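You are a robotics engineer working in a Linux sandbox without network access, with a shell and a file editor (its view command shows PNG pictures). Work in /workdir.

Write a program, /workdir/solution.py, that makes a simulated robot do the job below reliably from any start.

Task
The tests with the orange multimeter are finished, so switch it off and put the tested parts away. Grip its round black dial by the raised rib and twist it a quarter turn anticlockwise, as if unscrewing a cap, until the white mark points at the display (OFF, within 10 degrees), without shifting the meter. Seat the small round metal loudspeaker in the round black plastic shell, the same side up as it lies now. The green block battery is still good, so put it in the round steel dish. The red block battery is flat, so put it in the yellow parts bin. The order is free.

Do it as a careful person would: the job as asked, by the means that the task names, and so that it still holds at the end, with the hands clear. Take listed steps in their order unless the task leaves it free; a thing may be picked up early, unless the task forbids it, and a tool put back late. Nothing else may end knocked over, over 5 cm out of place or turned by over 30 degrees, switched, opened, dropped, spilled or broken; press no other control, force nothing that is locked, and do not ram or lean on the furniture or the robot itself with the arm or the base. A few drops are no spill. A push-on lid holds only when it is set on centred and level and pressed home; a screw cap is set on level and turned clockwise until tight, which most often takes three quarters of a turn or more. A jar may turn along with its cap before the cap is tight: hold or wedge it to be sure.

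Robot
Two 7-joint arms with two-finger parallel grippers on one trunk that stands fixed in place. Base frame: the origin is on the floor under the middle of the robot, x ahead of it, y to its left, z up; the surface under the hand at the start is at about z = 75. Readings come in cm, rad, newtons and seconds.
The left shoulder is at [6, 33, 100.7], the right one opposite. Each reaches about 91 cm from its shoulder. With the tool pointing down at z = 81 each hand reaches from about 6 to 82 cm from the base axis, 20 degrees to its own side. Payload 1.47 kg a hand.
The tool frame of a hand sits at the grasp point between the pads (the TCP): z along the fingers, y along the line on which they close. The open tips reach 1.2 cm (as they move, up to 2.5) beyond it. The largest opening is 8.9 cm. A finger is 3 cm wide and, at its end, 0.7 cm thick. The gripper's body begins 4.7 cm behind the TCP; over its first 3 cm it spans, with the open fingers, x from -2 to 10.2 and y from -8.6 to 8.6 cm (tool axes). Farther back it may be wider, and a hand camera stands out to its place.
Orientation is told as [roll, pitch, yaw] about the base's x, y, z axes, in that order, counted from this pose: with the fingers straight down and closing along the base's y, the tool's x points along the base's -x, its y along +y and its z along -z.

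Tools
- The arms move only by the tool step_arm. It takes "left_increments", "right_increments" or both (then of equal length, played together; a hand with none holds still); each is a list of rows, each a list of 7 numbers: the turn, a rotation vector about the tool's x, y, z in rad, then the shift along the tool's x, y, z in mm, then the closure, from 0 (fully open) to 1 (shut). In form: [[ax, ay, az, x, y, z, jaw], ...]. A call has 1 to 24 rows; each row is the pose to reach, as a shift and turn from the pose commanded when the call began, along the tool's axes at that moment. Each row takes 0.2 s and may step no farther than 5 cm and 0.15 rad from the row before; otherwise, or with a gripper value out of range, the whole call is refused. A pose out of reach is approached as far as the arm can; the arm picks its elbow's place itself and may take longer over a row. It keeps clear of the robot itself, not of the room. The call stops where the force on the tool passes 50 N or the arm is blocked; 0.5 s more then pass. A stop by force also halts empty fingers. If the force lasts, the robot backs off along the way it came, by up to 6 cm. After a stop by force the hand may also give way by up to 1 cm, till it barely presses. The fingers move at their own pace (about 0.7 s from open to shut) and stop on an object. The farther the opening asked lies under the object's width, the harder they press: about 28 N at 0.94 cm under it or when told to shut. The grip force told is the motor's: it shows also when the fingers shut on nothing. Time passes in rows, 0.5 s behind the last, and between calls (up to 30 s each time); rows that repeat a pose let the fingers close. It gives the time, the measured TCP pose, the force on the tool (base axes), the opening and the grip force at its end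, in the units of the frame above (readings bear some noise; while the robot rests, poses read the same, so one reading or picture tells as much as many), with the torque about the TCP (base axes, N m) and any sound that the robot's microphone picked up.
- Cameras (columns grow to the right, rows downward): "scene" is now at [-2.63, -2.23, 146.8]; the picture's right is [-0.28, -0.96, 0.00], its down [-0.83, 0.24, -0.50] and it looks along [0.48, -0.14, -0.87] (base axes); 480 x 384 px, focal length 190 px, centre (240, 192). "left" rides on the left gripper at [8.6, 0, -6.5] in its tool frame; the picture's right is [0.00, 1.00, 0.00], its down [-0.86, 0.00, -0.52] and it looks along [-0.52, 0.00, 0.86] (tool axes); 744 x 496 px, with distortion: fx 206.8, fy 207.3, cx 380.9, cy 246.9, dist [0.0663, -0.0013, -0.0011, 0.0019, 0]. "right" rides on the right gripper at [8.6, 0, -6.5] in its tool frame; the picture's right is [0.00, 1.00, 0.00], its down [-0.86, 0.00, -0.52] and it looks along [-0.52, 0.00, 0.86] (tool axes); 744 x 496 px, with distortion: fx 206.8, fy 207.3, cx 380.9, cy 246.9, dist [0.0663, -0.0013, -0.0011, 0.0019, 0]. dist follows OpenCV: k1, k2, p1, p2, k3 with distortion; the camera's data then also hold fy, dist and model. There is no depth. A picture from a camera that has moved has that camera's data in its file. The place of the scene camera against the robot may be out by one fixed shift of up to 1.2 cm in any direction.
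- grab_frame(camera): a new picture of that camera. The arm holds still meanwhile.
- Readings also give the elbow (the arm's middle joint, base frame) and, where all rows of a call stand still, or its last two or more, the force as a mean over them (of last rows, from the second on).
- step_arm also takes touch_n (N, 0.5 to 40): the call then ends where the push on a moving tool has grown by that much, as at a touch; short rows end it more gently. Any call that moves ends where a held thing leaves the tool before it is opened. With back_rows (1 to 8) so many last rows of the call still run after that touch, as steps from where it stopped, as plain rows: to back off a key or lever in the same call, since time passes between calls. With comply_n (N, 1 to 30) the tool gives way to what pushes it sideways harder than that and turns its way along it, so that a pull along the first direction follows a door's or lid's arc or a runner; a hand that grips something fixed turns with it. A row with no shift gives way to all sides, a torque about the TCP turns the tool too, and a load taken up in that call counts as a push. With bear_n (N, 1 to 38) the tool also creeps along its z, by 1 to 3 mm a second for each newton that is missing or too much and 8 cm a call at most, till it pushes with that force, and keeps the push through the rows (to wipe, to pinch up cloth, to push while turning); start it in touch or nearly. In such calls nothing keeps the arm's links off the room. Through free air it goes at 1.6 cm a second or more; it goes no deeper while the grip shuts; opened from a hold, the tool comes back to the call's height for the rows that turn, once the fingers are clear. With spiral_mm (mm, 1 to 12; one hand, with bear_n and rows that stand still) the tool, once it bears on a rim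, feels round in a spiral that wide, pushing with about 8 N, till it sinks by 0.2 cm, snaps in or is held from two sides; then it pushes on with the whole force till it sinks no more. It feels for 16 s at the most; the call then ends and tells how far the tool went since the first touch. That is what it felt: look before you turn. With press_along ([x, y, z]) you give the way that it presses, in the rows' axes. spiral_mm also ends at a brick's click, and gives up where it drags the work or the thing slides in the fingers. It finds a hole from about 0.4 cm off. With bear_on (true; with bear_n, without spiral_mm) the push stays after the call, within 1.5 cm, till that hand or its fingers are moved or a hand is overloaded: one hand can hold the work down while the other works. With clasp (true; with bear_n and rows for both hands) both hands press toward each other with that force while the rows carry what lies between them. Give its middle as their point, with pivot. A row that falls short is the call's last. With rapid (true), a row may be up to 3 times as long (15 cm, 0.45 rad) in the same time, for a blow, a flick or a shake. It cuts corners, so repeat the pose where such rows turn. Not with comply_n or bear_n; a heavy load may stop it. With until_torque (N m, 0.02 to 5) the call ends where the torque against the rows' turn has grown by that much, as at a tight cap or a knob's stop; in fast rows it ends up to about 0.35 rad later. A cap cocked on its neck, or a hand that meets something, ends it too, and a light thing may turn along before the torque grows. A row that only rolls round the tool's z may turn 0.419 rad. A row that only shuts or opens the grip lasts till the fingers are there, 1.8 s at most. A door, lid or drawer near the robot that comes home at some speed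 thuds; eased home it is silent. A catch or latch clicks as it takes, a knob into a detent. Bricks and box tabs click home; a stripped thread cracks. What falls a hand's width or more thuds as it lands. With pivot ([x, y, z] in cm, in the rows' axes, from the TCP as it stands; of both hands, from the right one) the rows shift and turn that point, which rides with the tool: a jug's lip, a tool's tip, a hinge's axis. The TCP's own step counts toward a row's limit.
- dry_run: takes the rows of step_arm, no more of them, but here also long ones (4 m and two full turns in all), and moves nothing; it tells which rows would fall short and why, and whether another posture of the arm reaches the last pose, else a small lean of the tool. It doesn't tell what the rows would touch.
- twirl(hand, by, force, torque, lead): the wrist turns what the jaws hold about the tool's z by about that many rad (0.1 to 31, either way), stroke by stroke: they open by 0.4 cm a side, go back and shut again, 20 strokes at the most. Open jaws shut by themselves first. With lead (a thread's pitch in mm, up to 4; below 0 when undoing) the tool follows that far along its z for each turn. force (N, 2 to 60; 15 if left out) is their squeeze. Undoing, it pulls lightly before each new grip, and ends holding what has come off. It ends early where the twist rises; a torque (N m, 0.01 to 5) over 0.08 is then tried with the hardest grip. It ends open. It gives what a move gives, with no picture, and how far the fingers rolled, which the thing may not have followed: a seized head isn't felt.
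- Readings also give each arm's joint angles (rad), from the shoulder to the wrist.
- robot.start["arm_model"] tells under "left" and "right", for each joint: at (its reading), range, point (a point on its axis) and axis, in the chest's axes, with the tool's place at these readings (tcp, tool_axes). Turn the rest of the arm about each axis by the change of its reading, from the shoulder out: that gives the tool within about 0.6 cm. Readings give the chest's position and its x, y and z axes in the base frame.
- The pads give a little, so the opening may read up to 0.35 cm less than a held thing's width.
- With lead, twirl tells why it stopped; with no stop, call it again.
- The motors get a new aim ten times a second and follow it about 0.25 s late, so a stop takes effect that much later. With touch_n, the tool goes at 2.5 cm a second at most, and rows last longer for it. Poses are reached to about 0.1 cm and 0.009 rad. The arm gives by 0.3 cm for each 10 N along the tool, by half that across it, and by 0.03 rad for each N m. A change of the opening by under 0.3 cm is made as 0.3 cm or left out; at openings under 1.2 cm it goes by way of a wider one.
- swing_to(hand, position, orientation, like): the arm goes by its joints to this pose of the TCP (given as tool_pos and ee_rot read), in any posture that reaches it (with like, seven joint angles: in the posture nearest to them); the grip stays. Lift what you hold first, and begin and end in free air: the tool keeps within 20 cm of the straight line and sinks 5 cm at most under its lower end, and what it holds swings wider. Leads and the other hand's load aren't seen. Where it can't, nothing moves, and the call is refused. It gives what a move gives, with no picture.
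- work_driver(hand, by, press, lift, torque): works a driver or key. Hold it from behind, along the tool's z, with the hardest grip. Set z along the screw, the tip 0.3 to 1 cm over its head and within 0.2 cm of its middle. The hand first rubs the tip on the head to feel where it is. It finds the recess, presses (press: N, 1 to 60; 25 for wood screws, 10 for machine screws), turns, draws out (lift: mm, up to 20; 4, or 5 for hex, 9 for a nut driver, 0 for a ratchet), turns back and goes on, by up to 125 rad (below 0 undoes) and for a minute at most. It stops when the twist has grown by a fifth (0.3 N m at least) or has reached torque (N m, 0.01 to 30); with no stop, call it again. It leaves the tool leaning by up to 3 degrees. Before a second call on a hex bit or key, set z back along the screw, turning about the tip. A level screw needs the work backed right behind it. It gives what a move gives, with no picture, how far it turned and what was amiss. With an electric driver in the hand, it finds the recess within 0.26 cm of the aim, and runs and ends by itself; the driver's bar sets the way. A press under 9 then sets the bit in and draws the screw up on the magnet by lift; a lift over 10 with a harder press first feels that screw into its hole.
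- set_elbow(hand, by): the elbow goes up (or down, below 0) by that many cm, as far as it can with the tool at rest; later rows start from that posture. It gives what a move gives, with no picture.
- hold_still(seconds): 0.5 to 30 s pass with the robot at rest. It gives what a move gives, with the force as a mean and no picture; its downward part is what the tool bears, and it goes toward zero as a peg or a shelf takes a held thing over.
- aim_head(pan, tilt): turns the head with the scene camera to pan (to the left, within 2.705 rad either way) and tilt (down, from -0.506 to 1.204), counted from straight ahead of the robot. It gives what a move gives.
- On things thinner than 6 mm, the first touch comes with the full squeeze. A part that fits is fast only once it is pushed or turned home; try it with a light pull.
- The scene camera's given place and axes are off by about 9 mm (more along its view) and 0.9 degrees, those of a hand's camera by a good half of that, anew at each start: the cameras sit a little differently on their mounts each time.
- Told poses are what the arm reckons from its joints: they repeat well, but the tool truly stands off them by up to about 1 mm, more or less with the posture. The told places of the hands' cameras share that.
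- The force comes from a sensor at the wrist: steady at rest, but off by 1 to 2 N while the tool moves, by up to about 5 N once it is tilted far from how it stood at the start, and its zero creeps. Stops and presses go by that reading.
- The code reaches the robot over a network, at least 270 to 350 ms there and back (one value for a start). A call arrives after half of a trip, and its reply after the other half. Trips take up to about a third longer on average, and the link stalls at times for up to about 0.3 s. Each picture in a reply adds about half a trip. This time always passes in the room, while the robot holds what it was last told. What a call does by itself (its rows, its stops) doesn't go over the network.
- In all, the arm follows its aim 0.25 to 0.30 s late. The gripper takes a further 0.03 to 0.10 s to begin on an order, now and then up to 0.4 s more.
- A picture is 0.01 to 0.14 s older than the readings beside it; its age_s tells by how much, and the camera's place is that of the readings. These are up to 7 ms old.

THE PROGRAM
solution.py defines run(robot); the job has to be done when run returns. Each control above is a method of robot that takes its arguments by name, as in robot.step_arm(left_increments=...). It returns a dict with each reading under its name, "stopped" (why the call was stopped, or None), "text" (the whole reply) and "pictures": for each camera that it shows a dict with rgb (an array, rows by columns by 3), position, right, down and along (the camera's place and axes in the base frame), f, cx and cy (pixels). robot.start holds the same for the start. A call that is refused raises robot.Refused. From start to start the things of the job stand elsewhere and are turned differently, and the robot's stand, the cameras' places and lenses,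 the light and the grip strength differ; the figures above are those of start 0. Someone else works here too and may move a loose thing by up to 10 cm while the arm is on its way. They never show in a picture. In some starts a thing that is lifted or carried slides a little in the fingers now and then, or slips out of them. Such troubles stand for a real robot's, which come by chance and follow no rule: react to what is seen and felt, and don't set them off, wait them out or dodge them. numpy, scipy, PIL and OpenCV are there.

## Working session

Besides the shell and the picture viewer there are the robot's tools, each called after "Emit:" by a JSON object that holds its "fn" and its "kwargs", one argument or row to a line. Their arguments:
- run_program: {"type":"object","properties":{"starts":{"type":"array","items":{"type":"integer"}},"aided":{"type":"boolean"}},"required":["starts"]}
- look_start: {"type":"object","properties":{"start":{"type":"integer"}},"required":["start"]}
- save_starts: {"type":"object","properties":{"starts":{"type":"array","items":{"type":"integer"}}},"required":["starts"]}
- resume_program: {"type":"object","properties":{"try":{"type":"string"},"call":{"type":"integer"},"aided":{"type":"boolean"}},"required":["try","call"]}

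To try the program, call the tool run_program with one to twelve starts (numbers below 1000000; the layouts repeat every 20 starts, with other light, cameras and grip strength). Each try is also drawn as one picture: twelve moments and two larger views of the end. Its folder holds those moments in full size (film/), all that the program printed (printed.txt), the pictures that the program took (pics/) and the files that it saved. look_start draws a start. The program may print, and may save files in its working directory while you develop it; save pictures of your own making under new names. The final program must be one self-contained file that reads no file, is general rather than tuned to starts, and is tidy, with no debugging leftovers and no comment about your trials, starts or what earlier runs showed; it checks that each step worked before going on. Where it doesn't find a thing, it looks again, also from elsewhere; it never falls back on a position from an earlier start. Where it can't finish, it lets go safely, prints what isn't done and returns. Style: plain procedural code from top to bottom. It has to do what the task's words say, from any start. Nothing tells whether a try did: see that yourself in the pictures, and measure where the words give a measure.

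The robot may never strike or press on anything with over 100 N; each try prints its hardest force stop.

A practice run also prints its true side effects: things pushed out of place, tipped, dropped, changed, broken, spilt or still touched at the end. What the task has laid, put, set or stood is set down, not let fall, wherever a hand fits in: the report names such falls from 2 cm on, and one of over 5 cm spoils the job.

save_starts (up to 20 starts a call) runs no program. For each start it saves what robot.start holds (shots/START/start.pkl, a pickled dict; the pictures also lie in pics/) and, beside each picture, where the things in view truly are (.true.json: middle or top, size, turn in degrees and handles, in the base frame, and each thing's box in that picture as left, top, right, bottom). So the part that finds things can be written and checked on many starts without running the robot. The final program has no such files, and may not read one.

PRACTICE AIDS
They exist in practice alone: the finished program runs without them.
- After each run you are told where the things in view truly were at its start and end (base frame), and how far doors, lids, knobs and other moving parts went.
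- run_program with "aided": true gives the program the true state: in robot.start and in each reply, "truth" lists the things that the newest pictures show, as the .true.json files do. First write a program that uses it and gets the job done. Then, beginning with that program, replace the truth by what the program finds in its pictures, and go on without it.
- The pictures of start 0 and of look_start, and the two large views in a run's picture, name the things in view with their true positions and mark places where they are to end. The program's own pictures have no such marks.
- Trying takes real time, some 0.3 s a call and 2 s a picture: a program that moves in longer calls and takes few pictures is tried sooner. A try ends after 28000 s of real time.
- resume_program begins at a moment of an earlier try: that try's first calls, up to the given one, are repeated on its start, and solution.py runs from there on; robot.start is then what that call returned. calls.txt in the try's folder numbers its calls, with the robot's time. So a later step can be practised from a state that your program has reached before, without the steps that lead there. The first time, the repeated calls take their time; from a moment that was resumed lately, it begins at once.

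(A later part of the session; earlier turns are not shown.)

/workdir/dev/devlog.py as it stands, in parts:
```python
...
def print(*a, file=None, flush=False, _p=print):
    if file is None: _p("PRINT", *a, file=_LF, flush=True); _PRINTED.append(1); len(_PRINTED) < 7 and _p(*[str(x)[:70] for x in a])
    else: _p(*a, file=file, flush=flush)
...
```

Emit:
{"fn": "run_program", "kwargs": {
  "starts": [913700,824601,735502,646403,557304,468205,379106,281007,192908,903809,814710,725611]
}}

```text
start 913700: the program ran to its end; ended at 313 s after 189 calls; force stops 0; side effects: none; picture: runs/032_start913700/film.png
truly, at the start (base frame, cm): multimeter dial middle [34.5, 30.0, 78.4], turned to 90.0 degrees (shut 0.0, open 90.0); spare loudspeaker middle [59.4, -18.2, 75.9], turned -13.0 degrees; round speaker shell middle [51.0, -4.0, 75.8], turned -90.0 degrees; green nine volt battery middle [31.7, -38.8, 75.8], turned 57.0 degrees; screw dish top [34.0, -12.7, 76.4], turned 10.0 degrees; red nine volt battery middle [42.6, -27.1, 75.8], turned 30.0 degrees; scrap box top [48.0, -39.0, 75.4], turned -90.0 degrees; parts bin middle [48.0, -39.0, 81.2], turned -90.0 degrees; red probe middle [43.5, 4.5, 75.7], turned 8.0 degrees; black probe middle [45.0, 8.0, 75.7], turned 8.0 degrees; phone charger middle [67.0, -0.4, 77.1], turned -70.0 degrees; charging cable middle [62.4, -7.0, 75.2]; charging plug middle [59.2, 9.0, 75.3], turned 10.0 degrees; small motor middle [47.7, 14.6, 76.0], turned -122.0 degrees; cut mains lead middle [45.0, 15.2, 75.4]; steel parts dish middle [34.0, -12.7, 77.1], turned 10.0 degrees
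truly, at the end (base frame, cm): multimeter dial middle [34.5, 30.0, 78.4], turned to 0.1 degrees (shut 0.0, open 90.0); spare loudspeaker middle [51.1, -3.9, 76.8], turned 21.0 degrees; round speaker shell middle [51.0, -3.9, 75.8], turned -90.0 degrees; green nine volt battery middle [33.9, -12.4, 77.2], turned 98.0 degrees; screw dish top [34.0, -12.7, 76.4], turned 10.0 degrees; red nine volt battery middle [45.5, -38.9, 76.2], turned 0.0 degrees; scrap box top [48.0, -39.0, 75.4], turned -90.0 degrees; parts bin middle [48.0, -39.0, 81.3], turned -90.0 degrees; meter hold button middle [39.5, 29.9, 78.3], slid to -0.0 (shut 0.0, open 0.2); black lead plug middle [29.9, 24.9, 79.0], turned -53.0 degrees; multimeter middle [35.4, 30.7, 77.0], turned -53.0 degrees; red lead plug middle [31.0, 23.5, 79.0], turned -53.0 degrees; power jack middle [38.1, 22.7, 75.4], turned -110.0 degrees; charging port board middle [42.7, 24.5, 75.2], turned -108.0 degrees; roll of clear tape middle [35.0, 19.2, 75.9], turned -90.0 degrees; blue screwdriver middle [46.3, 42.9, 75.9], turned 174.0 degrees
truly, parts that move: multimeter dial turns from 0 (shut) to 90 (open) degrees: 90 at the start, -0.7 to 90 on the way, 0.1 at the end; meter hold button slides from 0 (shut) to 2 (open) mm: -0 at the start, -0 to -0 on the way, -0 at the end; glue gun trigger slides from 0 (shut) to 11 (open) mm: -0 at the start, -0 to -0 on the way, -0 at the end; speaker key slides from 0 (shut) to 2 (open) mm: -0 at the start, -0 to -0 on the way, -0 at the end; socket board switch turns from -12 (shut) to 12 (open) degrees: -12 at the start, -12 to -12 on the way, -12 at the end
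The multimeter is off and the parts are put away.

start 824601: the program ran to its end; ended at 277 s after 170 calls; force stops 0; side effects: none; picture: runs/032_start824601/film.png
truly, at the start (base frame, cm): multimeter dial middle [34.5, 25.0, 78.4], turned to 90.0 degrees (shut 0.0, open 90.0); spare loudspeaker middle [58.8, -29.0, 75.9], turned -27.0 degrees; round speaker shell middle [51.0, -9.0, 75.8], turned -90.0 degrees; green nine volt battery middle [34.4, -25.4, 75.8], turned 103.0 degrees; screw dish top [38.4, -13.2, 76.4], turned -93.0 degrees; red nine volt battery middle [29.4, -29.5, 75.8], turned -98.0 degrees; scrap box top [42.1, -45.2, 75.4], turned -79.0 degrees; red probe middle [43.5, -0.5, 75.7], turned 8.0 degrees; black probe middle [45.0, 3.0, 75.7], turned 8.0 degrees; steel parts dish middle [38.4, -13.2, 77.1], turned -93.0 degrees; small motor middle [47.7, 9.6, 76.0], turned -122.0 degrees; cut mains lead middle [45.0, 10.2, 75.4]; parts bin middle [42.1, -45.2, 81.2], turned -79.0 degrees; charging plug middle [59.2, 4.0, 75.3], turned 10.0 degrees; red test lead middle [31.2, 4.4, 75.7]; black test lead middle [32.3, 9.3, 75.9]
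truly, at the end (base frame, cm): multimeter dial middle [34.4, 25.0, 78.4], turned to -0.1 degrees (shut 0.0, open 90.0); spare loudspeaker middle [51.0, -9.0, 76.8], turned 2.0 degrees; round speaker shell middle [51.0, -8.9, 75.8], turned -91.0 degrees; green nine volt battery middle [38.1, -13.7, 77.2], turned 134.0 degrees; screw dish top [38.4, -13.2, 76.4], turned -93.0 degrees; red nine volt battery middle [39.8, -45.9, 76.2], turned -169.0 degrees; scrap box top [42.1, -45.2, 75.4], turned -79.0 degrees; parts bin middle [42.1, -45.2, 81.3], turned -79.0 degrees; meter hold button middle [39.5, 24.9, 78.3], slid to -0.0 (shut 0.0, open 0.2); multimeter middle [35.4, 25.7, 77.0], turned -53.0 degrees; black lead plug middle [29.9, 19.9, 79.0], turned -53.0 degrees; red lead plug middle [31.0, 18.4, 79.0], turned -53.0 degrees; blue screwdriver middle [46.3, 37.9, 75.9], turned 174.0 degrees; charging port board middle [42.7, 19.5, 75.2], turned -108.0 degrees; power jack middle [38.1, 17.7, 75.4], turned -110.0 degrees; ribbon cable middle [50.0, 47.3, 76.9], its own corners [[47.0, 49.7, 76.2], [47.0, 45.1, 76.2], [51.5, 45.0, 78.8], [51.6, 49.6, 78.8]], 47% lying open
truly, parts that move: multimeter dial turns from 0 (shut) to 90 (open) degrees: 90 at the start, -0.9 to 90 on the way, -0.1 at the end; meter hold button slides from 0 (shut) to 2 (open) mm: -0 at the start, -0 to -0 on the way, -0 at the end; glue gun trigger slides from 0 (shut) to 11 (open) mm: -0 at the start, -0 to -0 on the way, -0 at the end; speaker key slides from 0 (shut) to 2 (open) mm: -0 at the start, -0 to -0 on the way, -0 at the end; hash key slides from 0 (shut) to 2 (open) mm: -0 at the start, -0 to -0 on the way, -0 at the end; redial key slides from 0 (shut) to 2 (open) mm: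 -0 at the start, -0 to -0 on the way, -0 at the end; zero key slides from 0 (shut) to 2 (open) mm: -0 at the start, -0 to -0 on the way, -0 at the end; nine key slides from 0 (shut) to 2 (open) mm: -0 at the start, -0 to -0 on the way, -0 at the end
The multimeter is off and the parts are put away.

start 735502: the program ran to its end; ended at 273 s after 167 calls; force stops 0; side effects: none; picture: runs/032_start735502/film.png
truly, at the start (base frame, cm): multimeter dial middle [29.5, 20.0, 78.4], turned to 90.0 degrees (shut 0.0, open 90.0); spare loudspeaker middle [55.0, -32.2, 75.9], turned -102.0 degrees; round speaker shell middle [46.0, -14.0, 75.8], turned -90.0 degrees; green nine volt battery middle [36.5, -37.3, 75.8], turned -144.0 degrees; screw dish top [33.4, -23.7, 76.4], turned -95.0 degrees; red nine volt battery middle [46.8, -25.8, 75.8], turned -93.0 degrees; scrap box top [43.0, -49.0, 75.4], turned -90.0 degrees; parts bin middle [43.0, -49.0, 81.2], turned -90.0 degrees; black probe middle [40.0, -2.0, 75.7], turned 8.0 degrees; red probe middle [38.5, -5.5, 75.7], turned 8.0 degrees; small motor middle [42.7, 4.6, 76.0], turned -122.0 degrees; cut mains lead middle [40.0, 5.2, 75.4]; red test lead middle [26.2, -0.6, 75.7]; black test lead middle [27.3, 4.3, 75.9]; roll of clear tape middle [30.0, 9.2, 75.9], turned -90.0 degrees; red lead plug middle [26.1, 13.5, 79.0], turned -53.0 degrees
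truly, at the end (base frame, cm): multimeter dial middle [29.5, 20.0, 78.4], turned to -0.0 degrees (shut 0.0, open 90.0); spare loudspeaker middle [45.9, -14.1, 76.8], turned -94.0 degrees; round speaker shell middle [45.9, -14.0, 75.8], turned -90.0 degrees; green nine volt battery middle [33.2, -24.0, 77.2], turned 154.0 degrees; screw dish top [33.4, -23.7, 76.4], turned -95.0 degrees; red nine volt battery middle [40.7, -49.3, 76.2], turned 180.0 degrees; scrap box top [43.0, -49.0, 75.4], turned -90.0 degrees; parts bin middle [43.0, -49.0, 81.3], turned -90.0 degrees; meter hold button middle [34.6, 19.9, 78.3], slid to -0.0 (shut 0.0, open 0.2); ribbon cable middle [45.0, 42.3, 76.9], its own corners [[42.1, 44.7, 76.2], [42.0, 40.1, 76.2], [46.6, 40.0, 78.8], [46.6, 44.6, 78.8]], 47% lying open; blue screwdriver middle [41.3, 32.9, 75.9], turned 174.0 degrees; telephone base middle [39.2, 44.9, 76.7], turned -91.0 degrees; multimeter middle [30.5, 20.7, 77.0], turned -54.0 degrees; telephone cover middle [52.2, 44.7, 77.9], turned -91.0 degrees; glue gun middle [49.2, 20.0, 76.5], turned -68.0 degrees; black lead plug middle [24.9, 14.9, 79.0], turned -54.0 degrees
truly, parts that move: multimeter dial turns from 0 (shut) to 90 (open) degrees: 90 at the start, -0.4 to 90 on the way, -0 at the end; speaker key slides from 0 (shut) to 2 (open) mm: -0 at the start, -0 to -0 on the way, -0 at the end; meter hold button slides from 0 (shut) to 2 (open) mm: -0 at the start, -0 to -0 on the way, -0 at the end; glue gun trigger slides from 0 (shut) to 11 (open) mm: -0 at the start, -0 to -0 on the way, -0 at the end; redial key slides from 0 (shut) to 2 (open) mm: -0 at the start, -0 to -0 on the way, -0 at the end; pause key slides from 0 (shut) to 2 (open) mm: -0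 at the start, -0 to -0 on the way, -0 at the end; hash key slides from 0 (shut) to 2 (open) mm: -0 at the start, -0 to -0 on the way, -0 at the end; zero key slides from 0 (shut) to 2 (open) mm: -0 at the start, -0 to -0 on the way, -0 at the end
The multimeter is off and the parts are put away.

start 646403: the program ran to its end; ended at 375 s after 224 calls; force stops 0; side effects: none; picture: runs/032_start646403/film.png
truly, at the start (base frame, cm): multimeter dial middle [34.5, 25.0, 78.4], turned to 90.0 degrees (shut 0.0, open 90.0); spare loudspeaker middle [53.9, -39.4, 75.9], turned -48.0 degrees; round speaker shell middle [50.7, -10.8, 75.8], turned -170.0 degrees; green nine volt battery middle [58.7, -29.0, 75.8], turned 169.0 degrees; screw dish top [36.1, -15.6, 76.4], turned -167.0 degrees; red nine volt battery middle [31.0, -27.9, 75.8], turned -174.0 degrees; scrap box top [34.5, -43.1, 75.4], turned 178.0 degrees; parts bin middle [34.5, -43.1, 81.2], turned 178.0 degrees; red probe middle [43.5, -0.5, 75.7], turned 8.0 degrees; black probe middle [45.0, 3.0, 75.7], turned 8.0 degrees; small motor middle [47.7, 9.6, 76.0], turned -122.0 degrees; cut mains lead middle [45.0, 10.2, 75.4]; small spray bottle trigger middle [77.0, -46.9, 93.0], turned to -0.0 degrees (shut 0.0, open 20.0); charging plug middle [59.2, 4.0, 75.3], turned 10.0 degrees; red test lead middle [31.2, 4.4, 75.7]; steel parts dish middle [36.1, -15.6, 77.1], turned -167.0 degrees
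truly, at the end (base frame, cm): multimeter dial middle [34.4, 25.0, 78.4], turned to -0.0 degrees (shut 0.0, open 90.0); spare loudspeaker middle [50.8, -10.9, 76.8], turned -34.0 degrees; round speaker shell middle [50.8, -10.8, 75.8], turned -170.0 degrees; green nine volt battery middle [36.2, -15.4, 77.2], turned 168.0 degrees; screw dish top [36.1, -15.6, 76.4], turned -167.0 degrees; red nine volt battery middle [34.6, -43.9, 76.2], turned -91.0 degrees; scrap box top [34.5, -43.1, 75.4], turned 178.0 degrees; parts bin middle [34.5, -43.1, 81.3], turned 178.0 degrees; meter hold button middle [39.5, 24.9, 78.3], slid to -0.0 (shut 0.0, open 0.2); multimeter middle [35.4, 25.7, 77.0], turned -53.0 degrees; black lead plug middle [29.9, 19.9, 79.0], turned -53.0 degrees; red lead plug middle [31.0, 18.4, 79.0], turned -53.0 degrees; blue screwdriver middle [46.3, 37.9, 75.9], turned 174.0 degrees; charging port board middle [42.7, 19.5, 75.2], turned -108.0 degrees; power jack middle [38.1, 17.7, 75.4], turned -110.0 degrees; ribbon cable middle [50.0, 47.3, 76.9], its own corners [[47.1, 49.7, 76.2], [47.0, 45.1, 76.2], [51.6, 45.0, 78.8], [51.6, 49.6, 78.8]], 47% lying open
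truly, parts that move: multimeter dial turns from 0 (shut) to 90 (open) degrees: 90 at the start, -0.6 to 90 on the way, -0 at the end; small spray bottle trigger turns from 0 (shut) to 20 (open) degrees: -0 at the start, -0 to -0 on the way, -0 at the end; meter hold button slides from 0 (shut) to 2 (open) mm: -0 at the start, -0 to -0 on the way, -0 at the end; glue gun trigger slides from 0 (shut) to 11 (open) mm: -0 at the start, -0 to -0 on the way, -0 at the end; speaker key slides from 0 (shut) to 2 (open) mm: -0 at the start, -0 to -0 on the way, -0 at the end; hash key slides from 0 (shut) to 2 (open) mm: -0 at the start, -0 to -0 on the way, -0 at the end; redial key slides from 0 (shut) to 2 (open) mm: -0 at the start, -0 to -0 on the way, -0 at the end; zero key slides from 0 (shut) to 2 (open) mm: -0 at the start, -0 to -0 on the way, -0 at the end
Trouble: stopped in row 2 (right hand): the held thing left the tool; the commanded pose is now the measured one
Trouble: stopped in row 2 (right hand): the held thing left the tool; the commanded pose is now the measured one
The multimeter is off and the parts are put away.

start 557304: the program ran to its end; ended at 272 s after 162 calls; force stops 0; side effects: none; picture: runs/032_start557304/film.png
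truly, at the start (base frame, cm): multimeter dial middle [34.5, 30.0, 78.4], turned to 90.0 degrees (shut 0.0, open 90.0); spare loudspeaker middle [51.6, -17.9, 75.9], turned -165.0 degrees; round speaker shell middle [51.0, -4.0, 75.8], turned -90.0 degrees; green nine volt battery middle [55.3, -26.2, 75.8], turned 179.0 degrees; screw dish top [38.0, -12.0, 76.4], turned -90.0 degrees; red nine volt battery middle [48.1, -24.3, 75.8], turned -11.0 degrees; scrap box top [48.0, -39.0, 75.4], turned -90.0 degrees; parts bin middle [48.0, -39.0, 81.2], turned -90.0 degrees; toothbrush middle [67.5, -33.0, 75.8], turned -82.0 degrees; black probe middle [45.0, 8.0, 75.7], turned 8.0 degrees; small spray bottle trigger middle [77.0, -41.9, 93.0], turned to -0.0 degrees (shut 0.0, open 20.0); small motor middle [47.7, 14.6, 76.0], turned -122.0 degrees; red probe middle [43.5, 4.5, 75.7], turned 8.0 degrees; cut mains lead middle [45.0, 15.2, 75.4]; small spray bottle middle [76.0, -39.0, 86.2], turned 110.0 degrees; glue gun cord middle [51.8, 21.2, 75.7]
truly, at the end (base frame, cm): multimeter dial middle [34.6, 30.0, 78.4], turned to 0.2 degrees (shut 0.0, open 90.0); spare loudspeaker middle [51.0, -4.1, 76.8], turned -172.0 degrees; round speaker shell middle [51.0, -4.1, 75.8], turned -90.0 degrees; green nine volt battery middle [38.0, -12.0, 77.2], turned 151.0 degrees; screw dish top [38.0, -12.0, 76.4], turned -90.0 degrees; red nine volt battery middle [45.5, -39.2, 76.2], turned 0.0 degrees; scrap box top [48.0, -39.0, 75.4], turned -90.0 degrees; parts bin middle [48.0, -39.0, 81.3], turned -90.0 degrees; meter hold button middle [39.6, 29.9, 78.3], slid to -0.0 (shut 0.0, open 0.2); black lead plug middle [30.0, 25.0, 79.0], turned -53.0 degrees; red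 lead plug middle [31.1, 23.5, 79.0], turned -53.0 degrees; multimeter middle [35.5, 30.8, 77.0], turned -53.0 degrees; power jack middle [38.1, 22.7, 75.4], turned -110.0 degrees; charging port board middle [42.7, 24.5, 75.2], turned -108.0 degrees; roll of clear tape middle [35.0, 19.2, 75.9], turned -90.0 degrees; blue screwdriver middle [46.3, 42.9, 75.9], turned 174.0 degrees
truly, parts that move: multimeter dial turns from 0 (shut) to 90 (open) degrees: 90 at the start, -0.7 to 90 on the way, 0.2 at the end; small spray bottle trigger turns from 0 (shut) to 20 (open) degrees: -0 at the start, -0 to -0 on the way, -0 at the end; meter hold button slides from 0 (shut) to 2 (open) mm: -0 at the start, -0 to -0 on the way, -0 at the end
The multimeter is off and the parts are put away.

start 468205: the program ran to its end; ended at 297 s after 172 calls; force stops 0; side effects: none; picture: runs/032_start468205/film.png
truly, at the start (base frame, cm): multimeter dial middle [39.5, 25.0, 78.4], turned to 90.0 degrees (shut 0.0, open 90.0); spare loudspeaker middle [55.5, -23.2, 75.9], turned 105.0 degrees; round speaker shell middle [53.4, -12.7, 75.8], turned -159.0 degrees; green nine volt battery middle [69.6, -23.3, 75.8], turned -144.0 degrees; screw dish top [39.5, -17.2, 76.4], turned -89.0 degrees; red nine volt battery middle [36.5, -29.1, 75.8], turned 157.0 degrees; scrap box top [53.0, -44.0, 75.4], turned -90.0 degrees; parts bin middle [53.0, -44.0, 81.2], turned -90.0 degrees; red probe middle [48.5, -0.5, 75.7], turned 8.0 degrees; black probe middle [50.0, 3.0, 75.7], turned 8.0 degrees; steel parts dish middle [39.5, -17.2, 77.1], turned -89.0 degrees; red test lead middle [36.2, 4.4, 75.7]; small motor middle [52.7, 9.6, 76.0], turned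 -122.0 degrees; cut mains lead middle [50.0, 10.2, 75.4]; black test lead middle [37.3, 9.3, 75.9]; roll of clear tape middle [40.0, 14.2, 75.9], turned -90.0 degrees
truly, at the end (base frame, cm): multimeter dial middle [39.5, 25.0, 78.4], turned to 0.2 degrees (shut 0.0, open 90.0); spare loudspeaker middle [53.1, -13.3, 76.8], turned 117.0 degrees; round speaker shell middle [53.2, -13.3, 75.8], turned -161.0 degrees; green nine volt battery middle [39.8, -17.5, 77.2], turned -144.0 degrees; screw dish top [39.5, -17.2, 76.4], turned -89.0 degrees; red nine volt battery middle [50.5, -44.2, 76.2], turned 180.0 degrees; scrap box top [53.0, -44.0, 75.4], turned -90.0 degrees; parts bin middle [53.0, -44.0, 81.3], turned -90.0 degrees; black lead plug middle [35.0, 19.9, 79.0], turned -53.0 degrees; meter hold button middle [44.6, 24.9, 78.3], slid to -0.0 (shut 0.0, open 0.2); multimeter middle [40.5, 25.7, 77.0], turned -53.0 degrees; red lead plug middle [36.0, 18.5, 79.0], turned -53.0 degrees; power jack middle [43.1, 17.7, 75.4], turned -110.0 degrees; charging port board middle [47.7, 19.5, 75.2], turned -108.0 degrees; roll of clear tape middle [40.0, 14.2, 75.9], turned -90.0 degrees; toothbrush middle [72.5, -38.0, 75.8], turned -82.0 degrees
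truly, parts that move: multimeter dial turns from 0 (shut) to 90 (open) degrees: 90 at the start, -0.8 to 90 on the way, 0.2 at the end; meter hold button slides from 0 (shut) to 2 (open) mm: -0 at the start, -0 to -0 on the way, -0 at the end; glue gun trigger slides from 0 (shut) to 11 (open) mm: -0 at the start, -0 to -0 on the way, -0 at the end; speaker key slides from 0 (shut) to 2 (open) mm: -0 at the start, -0 to -0 on the way, -0 at the end; hash key slides from 0 (shut) to 2 (open) mm: -0 at the start, -0 to -0 on the way, -0 at the end; redial key slides from 0 (shut) to 2 (open) mm: -0 at the start, -0 to -0 on the way, -0 at the end
The multimeter is off and the parts are put away.

start 379106: the program ran to its end; ended at 276 s after 163 calls; force stops 0; side effects: none; picture: runs/032_start379106/film.png
truly, at the start (base frame, cm): multimeter dial middle [34.5, 25.0, 78.4], turned to 90.0 degrees (shut 0.0, open 90.0); spare loudspeaker middle [58.9, -30.8, 75.9], turned -83.0 degrees; round speaker shell middle [52.4, -14.3, 75.8], turned -89.0 degrees; green nine volt battery middle [42.4, -35.3, 75.8], turned 44.0 degrees; screw dish top [35.6, -17.7, 76.4], turned 176.0 degrees; red nine volt battery middle [49.4, -7.1, 75.8], turned -35.0 degrees; scrap box top [44.8, -48.3, 75.4], turned 92.0 degrees; parts bin middle [44.8, -48.3, 81.2], turned 92.0 degrees; red probe middle [43.5, -0.5, 75.7], turned 8.0 degrees; black probe middle [45.0, 3.0, 75.7], turned 8.0 degrees; small motor middle [47.7, 9.6, 76.0], turned -122.0 degrees; cut mains lead middle [45.0, 10.2, 75.4]; charging plug middle [59.2, 4.0, 75.3], turned 10.0 degrees; red test lead middle [31.2, 4.4, 75.7]; steel parts dish middle [35.6, -17.7, 77.1], turned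 176.0 degrees; phone charger middle [67.0, -5.4, 77.1], turned -70.0 degrees
truly, at the end (base frame, cm): multimeter dial middle [34.6, 25.1, 78.4], turned to -0.2 degrees (shut 0.0, open 90.0); spare loudspeaker middle [52.5, -14.4, 76.8], turned -68.0 degrees; round speaker shell middle [52.5, -14.4, 75.8], turned -89.0 degrees; green nine volt battery middle [35.8, -17.9, 77.2], turned 44.0 degrees; screw dish top [35.6, -17.7, 76.4], turned 177.0 degrees; red nine volt battery middle [44.0, -48.5, 76.2], turned 2.0 degrees; scrap box top [44.8, -48.3, 75.4], turned 92.0 degrees; parts bin middle [44.8, -48.3, 81.3], turned 92.0 degrees; meter hold button middle [39.7, 25.0, 78.3], slid to -0.0 (shut 0.0, open 0.2); multimeter middle [35.6, 25.8, 77.0], turned -53.0 degrees; black lead plug middle [30.1, 20.0, 79.0], turned -53.0 degrees; red lead plug middle [31.2, 18.6, 79.0], turned -53.0 degrees; blue screwdriver middle [46.3, 37.9, 75.9], turned 174.0 degrees; power jack middle [38.1, 17.7, 75.4], turned -110.0 degrees; charging port board middle [42.7, 19.5, 75.2], turned -108.0 degrees; ribbon cable middle [50.0, 47.3, 76.9], its own corners [[47.0, 49.7, 76.2], [47.0, 45.1, 76.2], [51.5, 45.0, 78.8], [51.6, 49.6, 78.8]], 47% lying open
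truly, parts that move: multimeter dial turns from 0 (shut) to 90 (open) degrees: 90 at the start, -0.3 to 90 on the way, -0.2 at the end; meter hold button slides from 0 (shut) to 2 (open) mm: -0 at the start, -0 to -0 on the way, -0 at the end; glue gun trigger slides from 0 (shut) to 11 (open) mm: -0 at the start, -0 to -0 on the way, -0 at the end; speaker key slides from 0 (shut) to 2 (open) mm: -0 at the start, -0 to -0 on the way, -0 at the end; hash key slides from 0 (shut) to 2 (open) mm: -0 at the start, -0 to -0 on the way, -0 at the end; redial key slides from 0 (shut) to 2 (open) mm: -0 at the start, -0 to -0 on the way, -0 at the end; zero key slides from 0 (shut) to 2 (open) mm: -0 at the start, -0 to -0 on the way, -0 at the end; small spray bottle trigger turns from 0 (shut) to 20 (open) degrees: -0 at the start, -0 to -0 on the way, -0 at the end
The multimeter is off and the parts are put away.

start 281007: the program ran to its end; ended at 274 s after 172 calls; force stops 0; side effects: none; picture: runs/032_start281007/film.png
truly, at the start (base frame, cm): multimeter dial middle [34.5, 25.0, 78.4], turned to 90.0 degrees (shut 0.0, open 90.0); spare loudspeaker middle [59.2, -30.3, 75.9], turned 14.0 degrees; round speaker shell middle [51.0, -9.0, 75.8], turned -90.0 degrees; green nine volt battery middle [38.0, -27.5, 75.8], turned 1.0 degrees; screw dish top [38.0, -17.0, 76.4], turned -90.0 degrees; red nine volt battery middle [50.2, -17.8, 75.8], turned -157.0 degrees; scrap box top [38.3, -44.2, 75.4], turned 101.0 degrees; charging plug middle [59.2, 4.0, 75.3], turned 10.0 degrees; phone charger middle [67.0, -5.4, 77.1], turned -70.0 degrees; small motor middle [47.7, 9.6, 76.0], turned -122.0 degrees; black probe middle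 [45.0, 3.0, 75.7], turned 8.0 degrees; glue gun cord middle [51.8, 16.2, 75.7]; cut mains lead middle [45.0, 10.2, 75.4]; red probe middle [43.5, -0.5, 75.7], turned 8.0 degrees; parts bin middle [38.3, -44.2, 81.2], turned 101.0 degrees; charging cable middle [62.4, -12.0, 75.2]
truly, at the end (base frame, cm): multimeter dial middle [34.5, 25.1, 78.4], turned to -0.1 degrees (shut 0.0, open 90.0); spare loudspeaker middle [51.1, -9.0, 76.8], turned 44.0 degrees; round speaker shell middle [51.0, -9.0, 75.8], turned -90.0 degrees; green nine volt battery middle [38.0, -17.3, 77.2], turned -29.0 degrees; screw dish top [38.0, -17.0, 76.4], turned -90.0 degrees; red nine volt battery middle [37.8, -44.3, 76.2], turned -169.0 degrees; scrap box top [38.3, -44.2, 75.4], turned 101.0 degrees; parts bin middle [38.3, -44.2, 81.3], turned 101.0 degrees; meter hold button middle [39.6, 24.9, 78.3], slid to -0.0 (shut 0.0, open 0.2); multimeter middle [35.5, 25.8, 77.0], turned -53.0 degrees; black lead plug middle [30.0, 20.0, 79.0], turned -53.0 degrees; red lead plug middle [31.1, 18.5, 79.0], turned -53.0 degrees; blue screwdriver middle [46.3, 37.9, 75.9], turned 174.0 degrees; charging port board middle [42.7, 19.5, 75.2], turned -108.0 degrees; power jack middle [38.1, 17.7, 75.4], turned -110.0 degrees; ribbon cable middle [50.0, 47.3, 76.9], its own corners [[47.1, 49.7, 76.2], [47.0, 45.1, 76.2], [51.6, 45.0, 78.8], [51.6, 49.6, 78.8]], 47% lying open
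truly, parts that move: multimeter dial turns from 0 (shut) to 90 (open) degrees: 90 at the start, -0.5 to 90 on the way, -0.1 at the end; glue gun trigger slides from 0 (shut) to 11 (open) mm: -0 at the start, -0 to -0 on the way, -0 at the end; meter hold button slides from 0 (shut) to 2 (open) mm: -0 at the start, -0 to -0 on the way, -0 at the end; speaker key slides from 0 (shut) to 2 (open) mm: -0 at the start, -0 to -0 on the way, -0 at the end; hash key slides from 0 (shut) to 2 (open) mm: -0 at the start, -0 to -0 on the way, -0 at the end; redial key slides from 0 (shut) to 2 (open) mm: -0 at the start, -0 to -0 on the way, -0 at the end; zero key slides from 0 (shut) to 2 (open) mm: -0 at the start, -0 to -0 on the way, -0 at the end
The multimeter is off and the parts are put away.

start 192908: the program ran to its end; ended at 283 s after 176 calls; force stops 0; side effects: none; picture: runs/032_start192908/film.png
truly, at the start (base frame, cm): multimeter dial middle [34.5, 25.0, 78.4], turned to 90.0 degrees (shut 0.0, open 90.0); spare loudspeaker middle [56.7, -32.2, 75.9], turned 89.0 degrees; round speaker shell middle [47.5, -13.5, 75.8], turned -174.0 degrees; green nine volt battery middle [62.6, -38.4, 75.8], turned 92.0 degrees; screw dish top [34.4, -14.8, 76.4], turned 83.0 degrees; red nine volt battery middle [51.3, -20.9, 75.8], turned -149.0 degrees; scrap box top [48.0, -44.0, 75.4], turned -90.0 degrees; parts bin middle [48.0, -44.0, 81.2], turned -90.0 degrees; red probe middle [43.5, -0.5, 75.7], turned 8.0 degrees; black probe middle [45.0, 3.0, 75.7], turned 8.0 degrees; steel parts dish middle [34.4, -14.8, 77.1], turned 83.0 degrees; red test lead middle [31.2, 4.4, 75.7]; black test lead middle [32.3, 9.3, 75.9];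 small motor middle [47.7, 9.6, 76.0], turned -122.0 degrees; cut mains lead middle [45.0, 10.2, 75.4]; small spray bottle trigger middle [77.0, -46.9, 93.0], turned to -0.0 degrees (shut 0.0, open 20.0)
truly, at the end (base frame, cm): multimeter dial middle [34.5, 25.0, 78.4], turned to 0.1 degrees (shut 0.0, open 90.0); spare loudspeaker middle [47.8, -13.9, 76.8], turned 94.0 degrees; round speaker shell middle [47.9, -13.8, 75.8], turned -175.0 degrees; green nine volt battery middle [34.4, -14.7, 77.2], turned 90.0 degrees; screw dish top [34.4, -14.8, 76.4], turned 83.0 degrees; red nine volt battery middle [45.4, -44.0, 76.2], turned 180.0 degrees; scrap box top [48.0, -44.0, 75.4], turned -90.0 degrees; parts bin middle [48.0, -44.0, 81.3], turned -90.0 degrees; meter hold button middle [39.5, 24.9, 78.3], slid to -0.0 (shut 0.0, open 0.2); multimeter middle [35.4, 25.7, 77.0], turned -53.0 degrees; black lead plug middle [29.9, 19.9, 79.0], turned -53.0 degrees; red lead plug middle [31.0, 18.4, 79.0], turned -53.0 degrees; blue screwdriver middle [46.3, 37.9, 75.9], turned 174.0 degrees; charging port board middle [42.7, 19.5, 75.2], turned -108.0 degrees; power jack middle [38.1, 17.7, 75.4], turned -110.0 degrees; ribbon cable middle [50.0, 47.3, 76.9], its own corners [[47.1, 49.7, 76.2], [47.0, 45.1, 76.2], [51.6, 45.0, 78.8], [51.6, 49.6, 78.8]], 47% lying open
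truly, parts that move: multimeter dial turns from 0 (shut) to 90 (open) degrees: 90 at the start, -1 to 90 on the way, 0.1 at the end; small spray bottle trigger turns from 0 (shut) to 20 (open) degrees: -0 at the start, -0 to -0 on the way, -0 at the end; meter hold button slides from 0 (shut) to 2 (open) mm: -0 at the start, -0 to -0 on the way, -0 at the end; glue gun trigger slides from 0 (shut) to 11 (open) mm: -0 at the start, -0 to -0 on the way, -0 at the end; speaker key slides from 0 (shut) to 2 (open) mm: -0 at the start, -0 to -0 on the way, -0 at the end; hash key slides from 0 (shut) to 2 (open) mm: -0 at the start, -0 to -0 on the way, -0 at the end; redial key slides from 0 (shut) to 2 (open) mm: -0 at the start, -0 to -0 on the way, -0 at the end; zero key slides from 0 (shut) to 2 (open) mm: -0 at the start, -0 to -0 on the way, -0 at the end
The multimeter is off and the parts are put away.

start 903809: the program ran to its end; ended at 291 s after 175 calls; force stops 0; side effects: none; picture: runs/032_start903809/film.png
truly, at the start (base frame, cm): multimeter dial middle [29.5, 25.0, 78.4], turned to 90.0 degrees (shut 0.0, open 90.0); spare loudspeaker middle [52.1, -27.4, 75.9], turned 143.0 degrees; round speaker shell middle [46.4, -10.0, 75.8], turned 15.0 degrees; green nine volt battery middle [25.0, -33.2, 75.8], turned 13.0 degrees; screw dish top [32.4, -21.0, 76.4], turned 4.0 degrees; red nine volt battery middle [44.2, -23.3, 75.8], turned -133.0 degrees; scrap box top [43.0, -44.0, 75.4], turned -90.0 degrees; red probe middle [38.5, -0.5, 75.7], turned 8.0 degrees; black probe middle [40.0, 3.0, 75.7], turned 8.0 degrees; charging plug middle [54.2, 4.0, 75.3], turned 10.0 degrees; phone charger middle [62.0, -5.4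, 77.1], turned -70.0 degrees; charging cable middle [57.4, -12.0, 75.2]; small motor middle [42.7, 9.6, 76.0], turned -122.0 degrees; cut mains lead middle [40.0, 10.2, 75.4]; parts bin middle [43.0, -44.0, 81.2], turned -90.0 degrees; steel parts dish middle [32.4, -21.0, 77.1], turned 4.0 degrees
truly, at the end (base frame, cm): multimeter dial middle [29.5, 24.9, 78.4], turned to 0.2 degrees (shut 0.0, open 90.0); spare loudspeaker middle [46.4, -10.0, 76.8], turned 172.0 degrees; round speaker shell middle [46.4, -10.0, 75.8], turned 15.0 degrees; green nine volt battery middle [32.3, -21.4, 77.2], turned 14.0 degrees; screw dish top [32.4, -21.0, 76.4], turned 4.0 degrees; red nine volt battery middle [40.6, -44.2, 76.2], turned -180.0 degrees; scrap box top [43.0, -44.0, 75.4], turned -90.0 degrees; parts bin middle [43.0, -44.0, 81.3], turned -90.0 degrees; meter hold button middle [34.5, 24.8, 78.3], slid to -0.0 (shut 0.0, open 0.2); multimeter middle [30.4, 25.7, 77.0], turned -53.0 degrees; blue screwdriver middle [41.3, 37.9, 75.9], turned 174.0 degrees; black lead plug middle [24.9, 19.9, 79.0], turned -53.0 degrees; red lead plug middle [26.0, 18.4, 79.0], turned -53.0 degrees; glue gun middle [49.2, 25.0, 76.5], turned -68.0 degrees; ribbon cable middle [45.0, 47.3, 76.9], its own corners [[42.1, 49.7, 76.2], [42.0, 45.1, 76.2], [46.6, 45.0, 78.8], [46.6, 49.6, 78.8]], 47% lying open; glue gun trigger middle [49.5, 25.9, 76.5], slid to -0.0 (shut 0.0, open 1.1)
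truly, parts that move: multimeter dial turns from 0 (shut) to 90 (open) degrees: 90 at the start, -0.8 to 90 on the way, 0.2 at the end; meter hold button slides from 0 (shut) to 2 (open) mm: -0 at the start, -0 to -0 on the way, -0 at the end; glue gun trigger slides from 0 (shut) to 11 (open) mm: -0 at the start, -0 to -0 on the way, -0 at the end; speaker key slides from 0 (shut) to 2 (open) mm: -0 at the start, -0 to -0 on the way, -0 at the end; redial key slides from 0 (shut) to 2 (open) mm: -0 at the start, -0 to -0 on the way, -0 at the end; pause key slides from 0 (shut) to 2 (open) mm: -0 at the start, -0 to -0 on the way, -0 at the end; nine key slides from 0 (shut) to 2 (open) mm: -0 at the start, -0 to -0 on the way, -0 at the end; flash key slides from 0 (shut) to 2 (open) mm: -0 at the start, -0 to -0 on the way, -0 at the end
The multimeter is off and the parts are put away.

start 814710: the program ran to its end; ended at 285 s after 169 calls; force stops 0; side effects: none; picture: runs/032_start814710/film.png
truly, at the start (base frame, cm): multimeter dial middle [39.5, 25.0, 78.4], turned to 90.0 degrees (shut 0.0, open 90.0); spare loudspeaker middle [56.7, -23.7, 75.9], turned -37.0 degrees; round speaker shell middle [56.8, -10.4, 75.8], turned 170.0 degrees; green nine volt battery middle [50.5, -33.8, 75.8], turned 133.0 degrees; screw dish top [40.6, -15.5, 76.4], turned 61.0 degrees; red nine volt battery middle [38.8, -29.7, 75.8], turned 128.0 degrees; scrap box top [53.6, -46.5, 75.4], turned 94.0 degrees; parts bin middle [53.6, -46.5, 81.2], turned 94.0 degrees; red test lead middle [36.2, 4.4, 75.7]; black test lead middle [37.3, 9.3, 75.9]; red lead plug middle [36.1, 18.5, 79.0], turned -53.0 degrees; red probe middle [48.5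, -0.5, 75.7], turned 8.0 degrees; black lead plug middle [35.0, 19.9, 79.0], turned -53.0 degrees; black probe middle [50.0, 3.0, 75.7], turned 8.0 degrees; roll of clear tape middle [40.0, 14.2, 75.9], turned -90.0 degrees; cut mains lead middle [50.0, 10.2, 75.4]
truly, at the end (base frame, cm): multimeter dial middle [39.5, 25.0, 78.4], turned to 0.1 degrees (shut 0.0, open 90.0); spare loudspeaker middle [56.9, -10.6, 76.8], turned -21.0 degrees; round speaker shell middle [56.9, -10.5, 75.8], turned 170.0 degrees; green nine volt battery middle [40.9, -15.8, 77.2], turned 58.0 degrees; screw dish top [40.6, -15.5, 76.4], turned 61.0 degrees; red nine volt battery middle [53.3, -46.7, 76.2], turned 4.0 degrees; scrap box top [53.6, -46.5, 75.4], turned 94.0 degrees; parts bin middle [53.6, -46.5, 81.3], turned 94.0 degrees; black lead plug middle [34.9, 19.9, 79.0], turned -53.0 degrees; meter hold button middle [44.6, 24.9, 78.3], slid to -0.0 (shut 0.0, open 0.2); multimeter middle [40.5, 25.7, 77.0], turned -53.0 degrees; red lead plug middle [36.0, 18.5, 79.0], turned -53.0 degrees; power jack middle [43.1, 17.7, 75.4], turned -110.0 degrees; charging port board middle [47.7, 19.5, 75.2], turned -108.0 degrees; roll of clear tape middle [40.0, 14.2, 75.9], turned -90.0 degrees; toothbrush middle [72.5, -38.0, 75.8], turned -82.0 degrees
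truly, parts that move: multimeter dial turns from 0 (shut) to 90 (open) degrees: 90 at the start, -0.8 to 90 on the way, 0.1 at the end; meter hold button slides from 0 (shut) to 2 (open) mm: -0 at the start, -0 to -0 on the way, -0 at the end; glue gun trigger slides from 0 (shut) to 11 (open) mm: -0 at the start, -0 to -0 on the way, -0 at the end; speaker key slides from 0 (shut) to 2 (open) mm: -0 at the start, -0 to -0 on the way, -0 at the end; hash key slides from 0 (shut) to 2 (open) mm: -0 at the start, -0 to -0 on the way, -0 at the end; redial key slides from 0 (shut) to 2 (open) mm: -0 at the start, -0 to -0 on the way, -0 at the end; small spray bottle trigger turns from 0 (shut) to 20 (open) degrees: -0 at the start, -0 to -0 on the way, -0 at the end
The multimeter is off and the parts are put away.

start 725611: the program ran to its end; ended at 277 s after 168 calls; force stops 0; side effects: none; picture: runs/032_start725611/film.png
truly, at the start (base frame, cm): multimeter dial middle [34.5, 30.0, 78.4], turned to 90.0 degrees (shut 0.0, open 90.0); spare loudspeaker middle [42.3, -24.5, 75.9], turned 170.0 degrees; round speaker shell middle [51.0, -4.0, 75.8], turned -90.0 degrees; green nine volt battery middle [29.9, -34.3, 75.8], turned 21.0 degrees; screw dish top [38.0, -12.0, 76.4], turned -90.0 degrees; red nine volt battery middle [50.3, -13.1, 75.8], turned 70.0 degrees; scrap box top [48.0, -39.0, 75.4], turned -90.0 degrees; parts bin middle [48.0, -39.0, 81.2], turned -90.0 degrees; red probe middle [43.5, 4.5, 75.7], turned 8.0 degrees; black probe middle [45.0, 8.0, 75.7], turned 8.0 degrees; small motor middle [47.7, 14.6, 76.0], turned -122.0 degrees; cut mains lead middle [45.0, 15.2, 75.4]; steel parts dish middle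 [38.0, -12.0, 77.1], turned -90.0 degrees; charging plug middle [59.2, 9.0, 75.3], turned 10.0 degrees; red test lead middle [31.2, 9.4, 75.7]; phone charger middle [67.0, -0.4, 77.1], turned -70.0 degrees
truly, at the end (base frame, cm): multimeter dial middle [34.5, 30.0, 78.4], turned to 0.2 degrees (shut 0.0, open 90.0); spare loudspeaker middle [51.0, -4.0, 76.8], turned 170.0 degrees; round speaker shell middle [50.9, -4.0, 75.8], turned -90.0 degrees; green nine volt battery middle [37.9, -11.9, 77.2], turned 156.0 degrees; screw dish top [38.0, -12.0, 76.4], turned -90.0 degrees; red nine volt battery middle [45.5, -39.2, 76.2], turned 0.0 degrees; scrap box top [48.0, -39.0, 75.4], turned -90.0 degrees; parts bin middle [48.0, -39.0, 81.3], turned -90.0 degrees; meter hold button middle [39.6, 29.9, 78.3], slid to -0.0 (shut 0.0, open 0.2); black lead plug middle [30.0, 24.9, 79.0], turned -53.0 degrees; red lead plug middle [31.1, 23.5, 79.0], turned -53.0 degrees; multimeter middle [35.5, 30.7, 77.0], turned -53.0 degrees; power jack middle [38.1, 22.7, 75.4], turned -110.0 degrees; charging port board middle [42.7, 24.5, 75.2], turned -108.0 degrees; roll of clear tape middle [35.0, 19.2, 75.9], turned -90.0 degrees; small spray bottle trigger middle [77.0, -41.9, 93.0], turned to -0.0 degrees (shut 0.0, open 20.0)
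truly, parts that move: multimeter dial turns from 0 (shut) to 90 (open) degrees: 90 at the start, -1 to 90 on the way, 0.2 at the end; meter hold button slides from 0 (shut) to 2 (open) mm: -0 at the start, -0 to -0 on the way, -0 at the end; speaker key slides from 0 (shut) to 2 (open) mm: -0 at the start, -0 to -0 on the way, -0 at the end; small spray bottle trigger turns from 0 (shut) to 20 (open) degrees: -0 at the start, -0 to -0 on the way, -0 at the end
The multimeter is off and the parts are put away.
```

```bash
cd /workdir && md5sum solution.py runs/032_start646403/solution.py && python3 - <<'E'
import cv2,glob,numpy as np,json,os
d='runs/032_start646403'
fs=sorted(glob.glob(d+'/pics/*_right.png'),key=lambda f:int(os.path.basename(f).split('_')[0]))[9:]
print(len(fs))
ims=[]
for f in fs:
    im=cv2.resize(cv2.imread(f)[:372,122:622],(250,186),interpolation=cv2.INTER_AREA)
    cv2.putText(im,os.path.basename(f)[:3],(3,16),0,0.55,(0,255,255),2); ims.append(im)
while len(ims)%6: ims.append(np.zeros_like(ims[0]))
cv2.imwrite('dev/slips646403.png',np.vstack([np.hstack(ims[i:i+6]) for i in range(0,len(ims),6)]))
E
for s in 468205 192908; do awk 'NR>1 && $2-p>6.5 && $4=="step_arm"{print FILENAME, $1, $2-p} {p=$2}' runs/032_start$s/calls.txt; done
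```

```text
949028cc7bbecf9c187c3dd222d6869d  solution.py
949028cc7bbecf9c187c3dd222d6869d  runs/032_start646403/solution.py
27
runs/032_start468205/calls.txt 86 17.9
```

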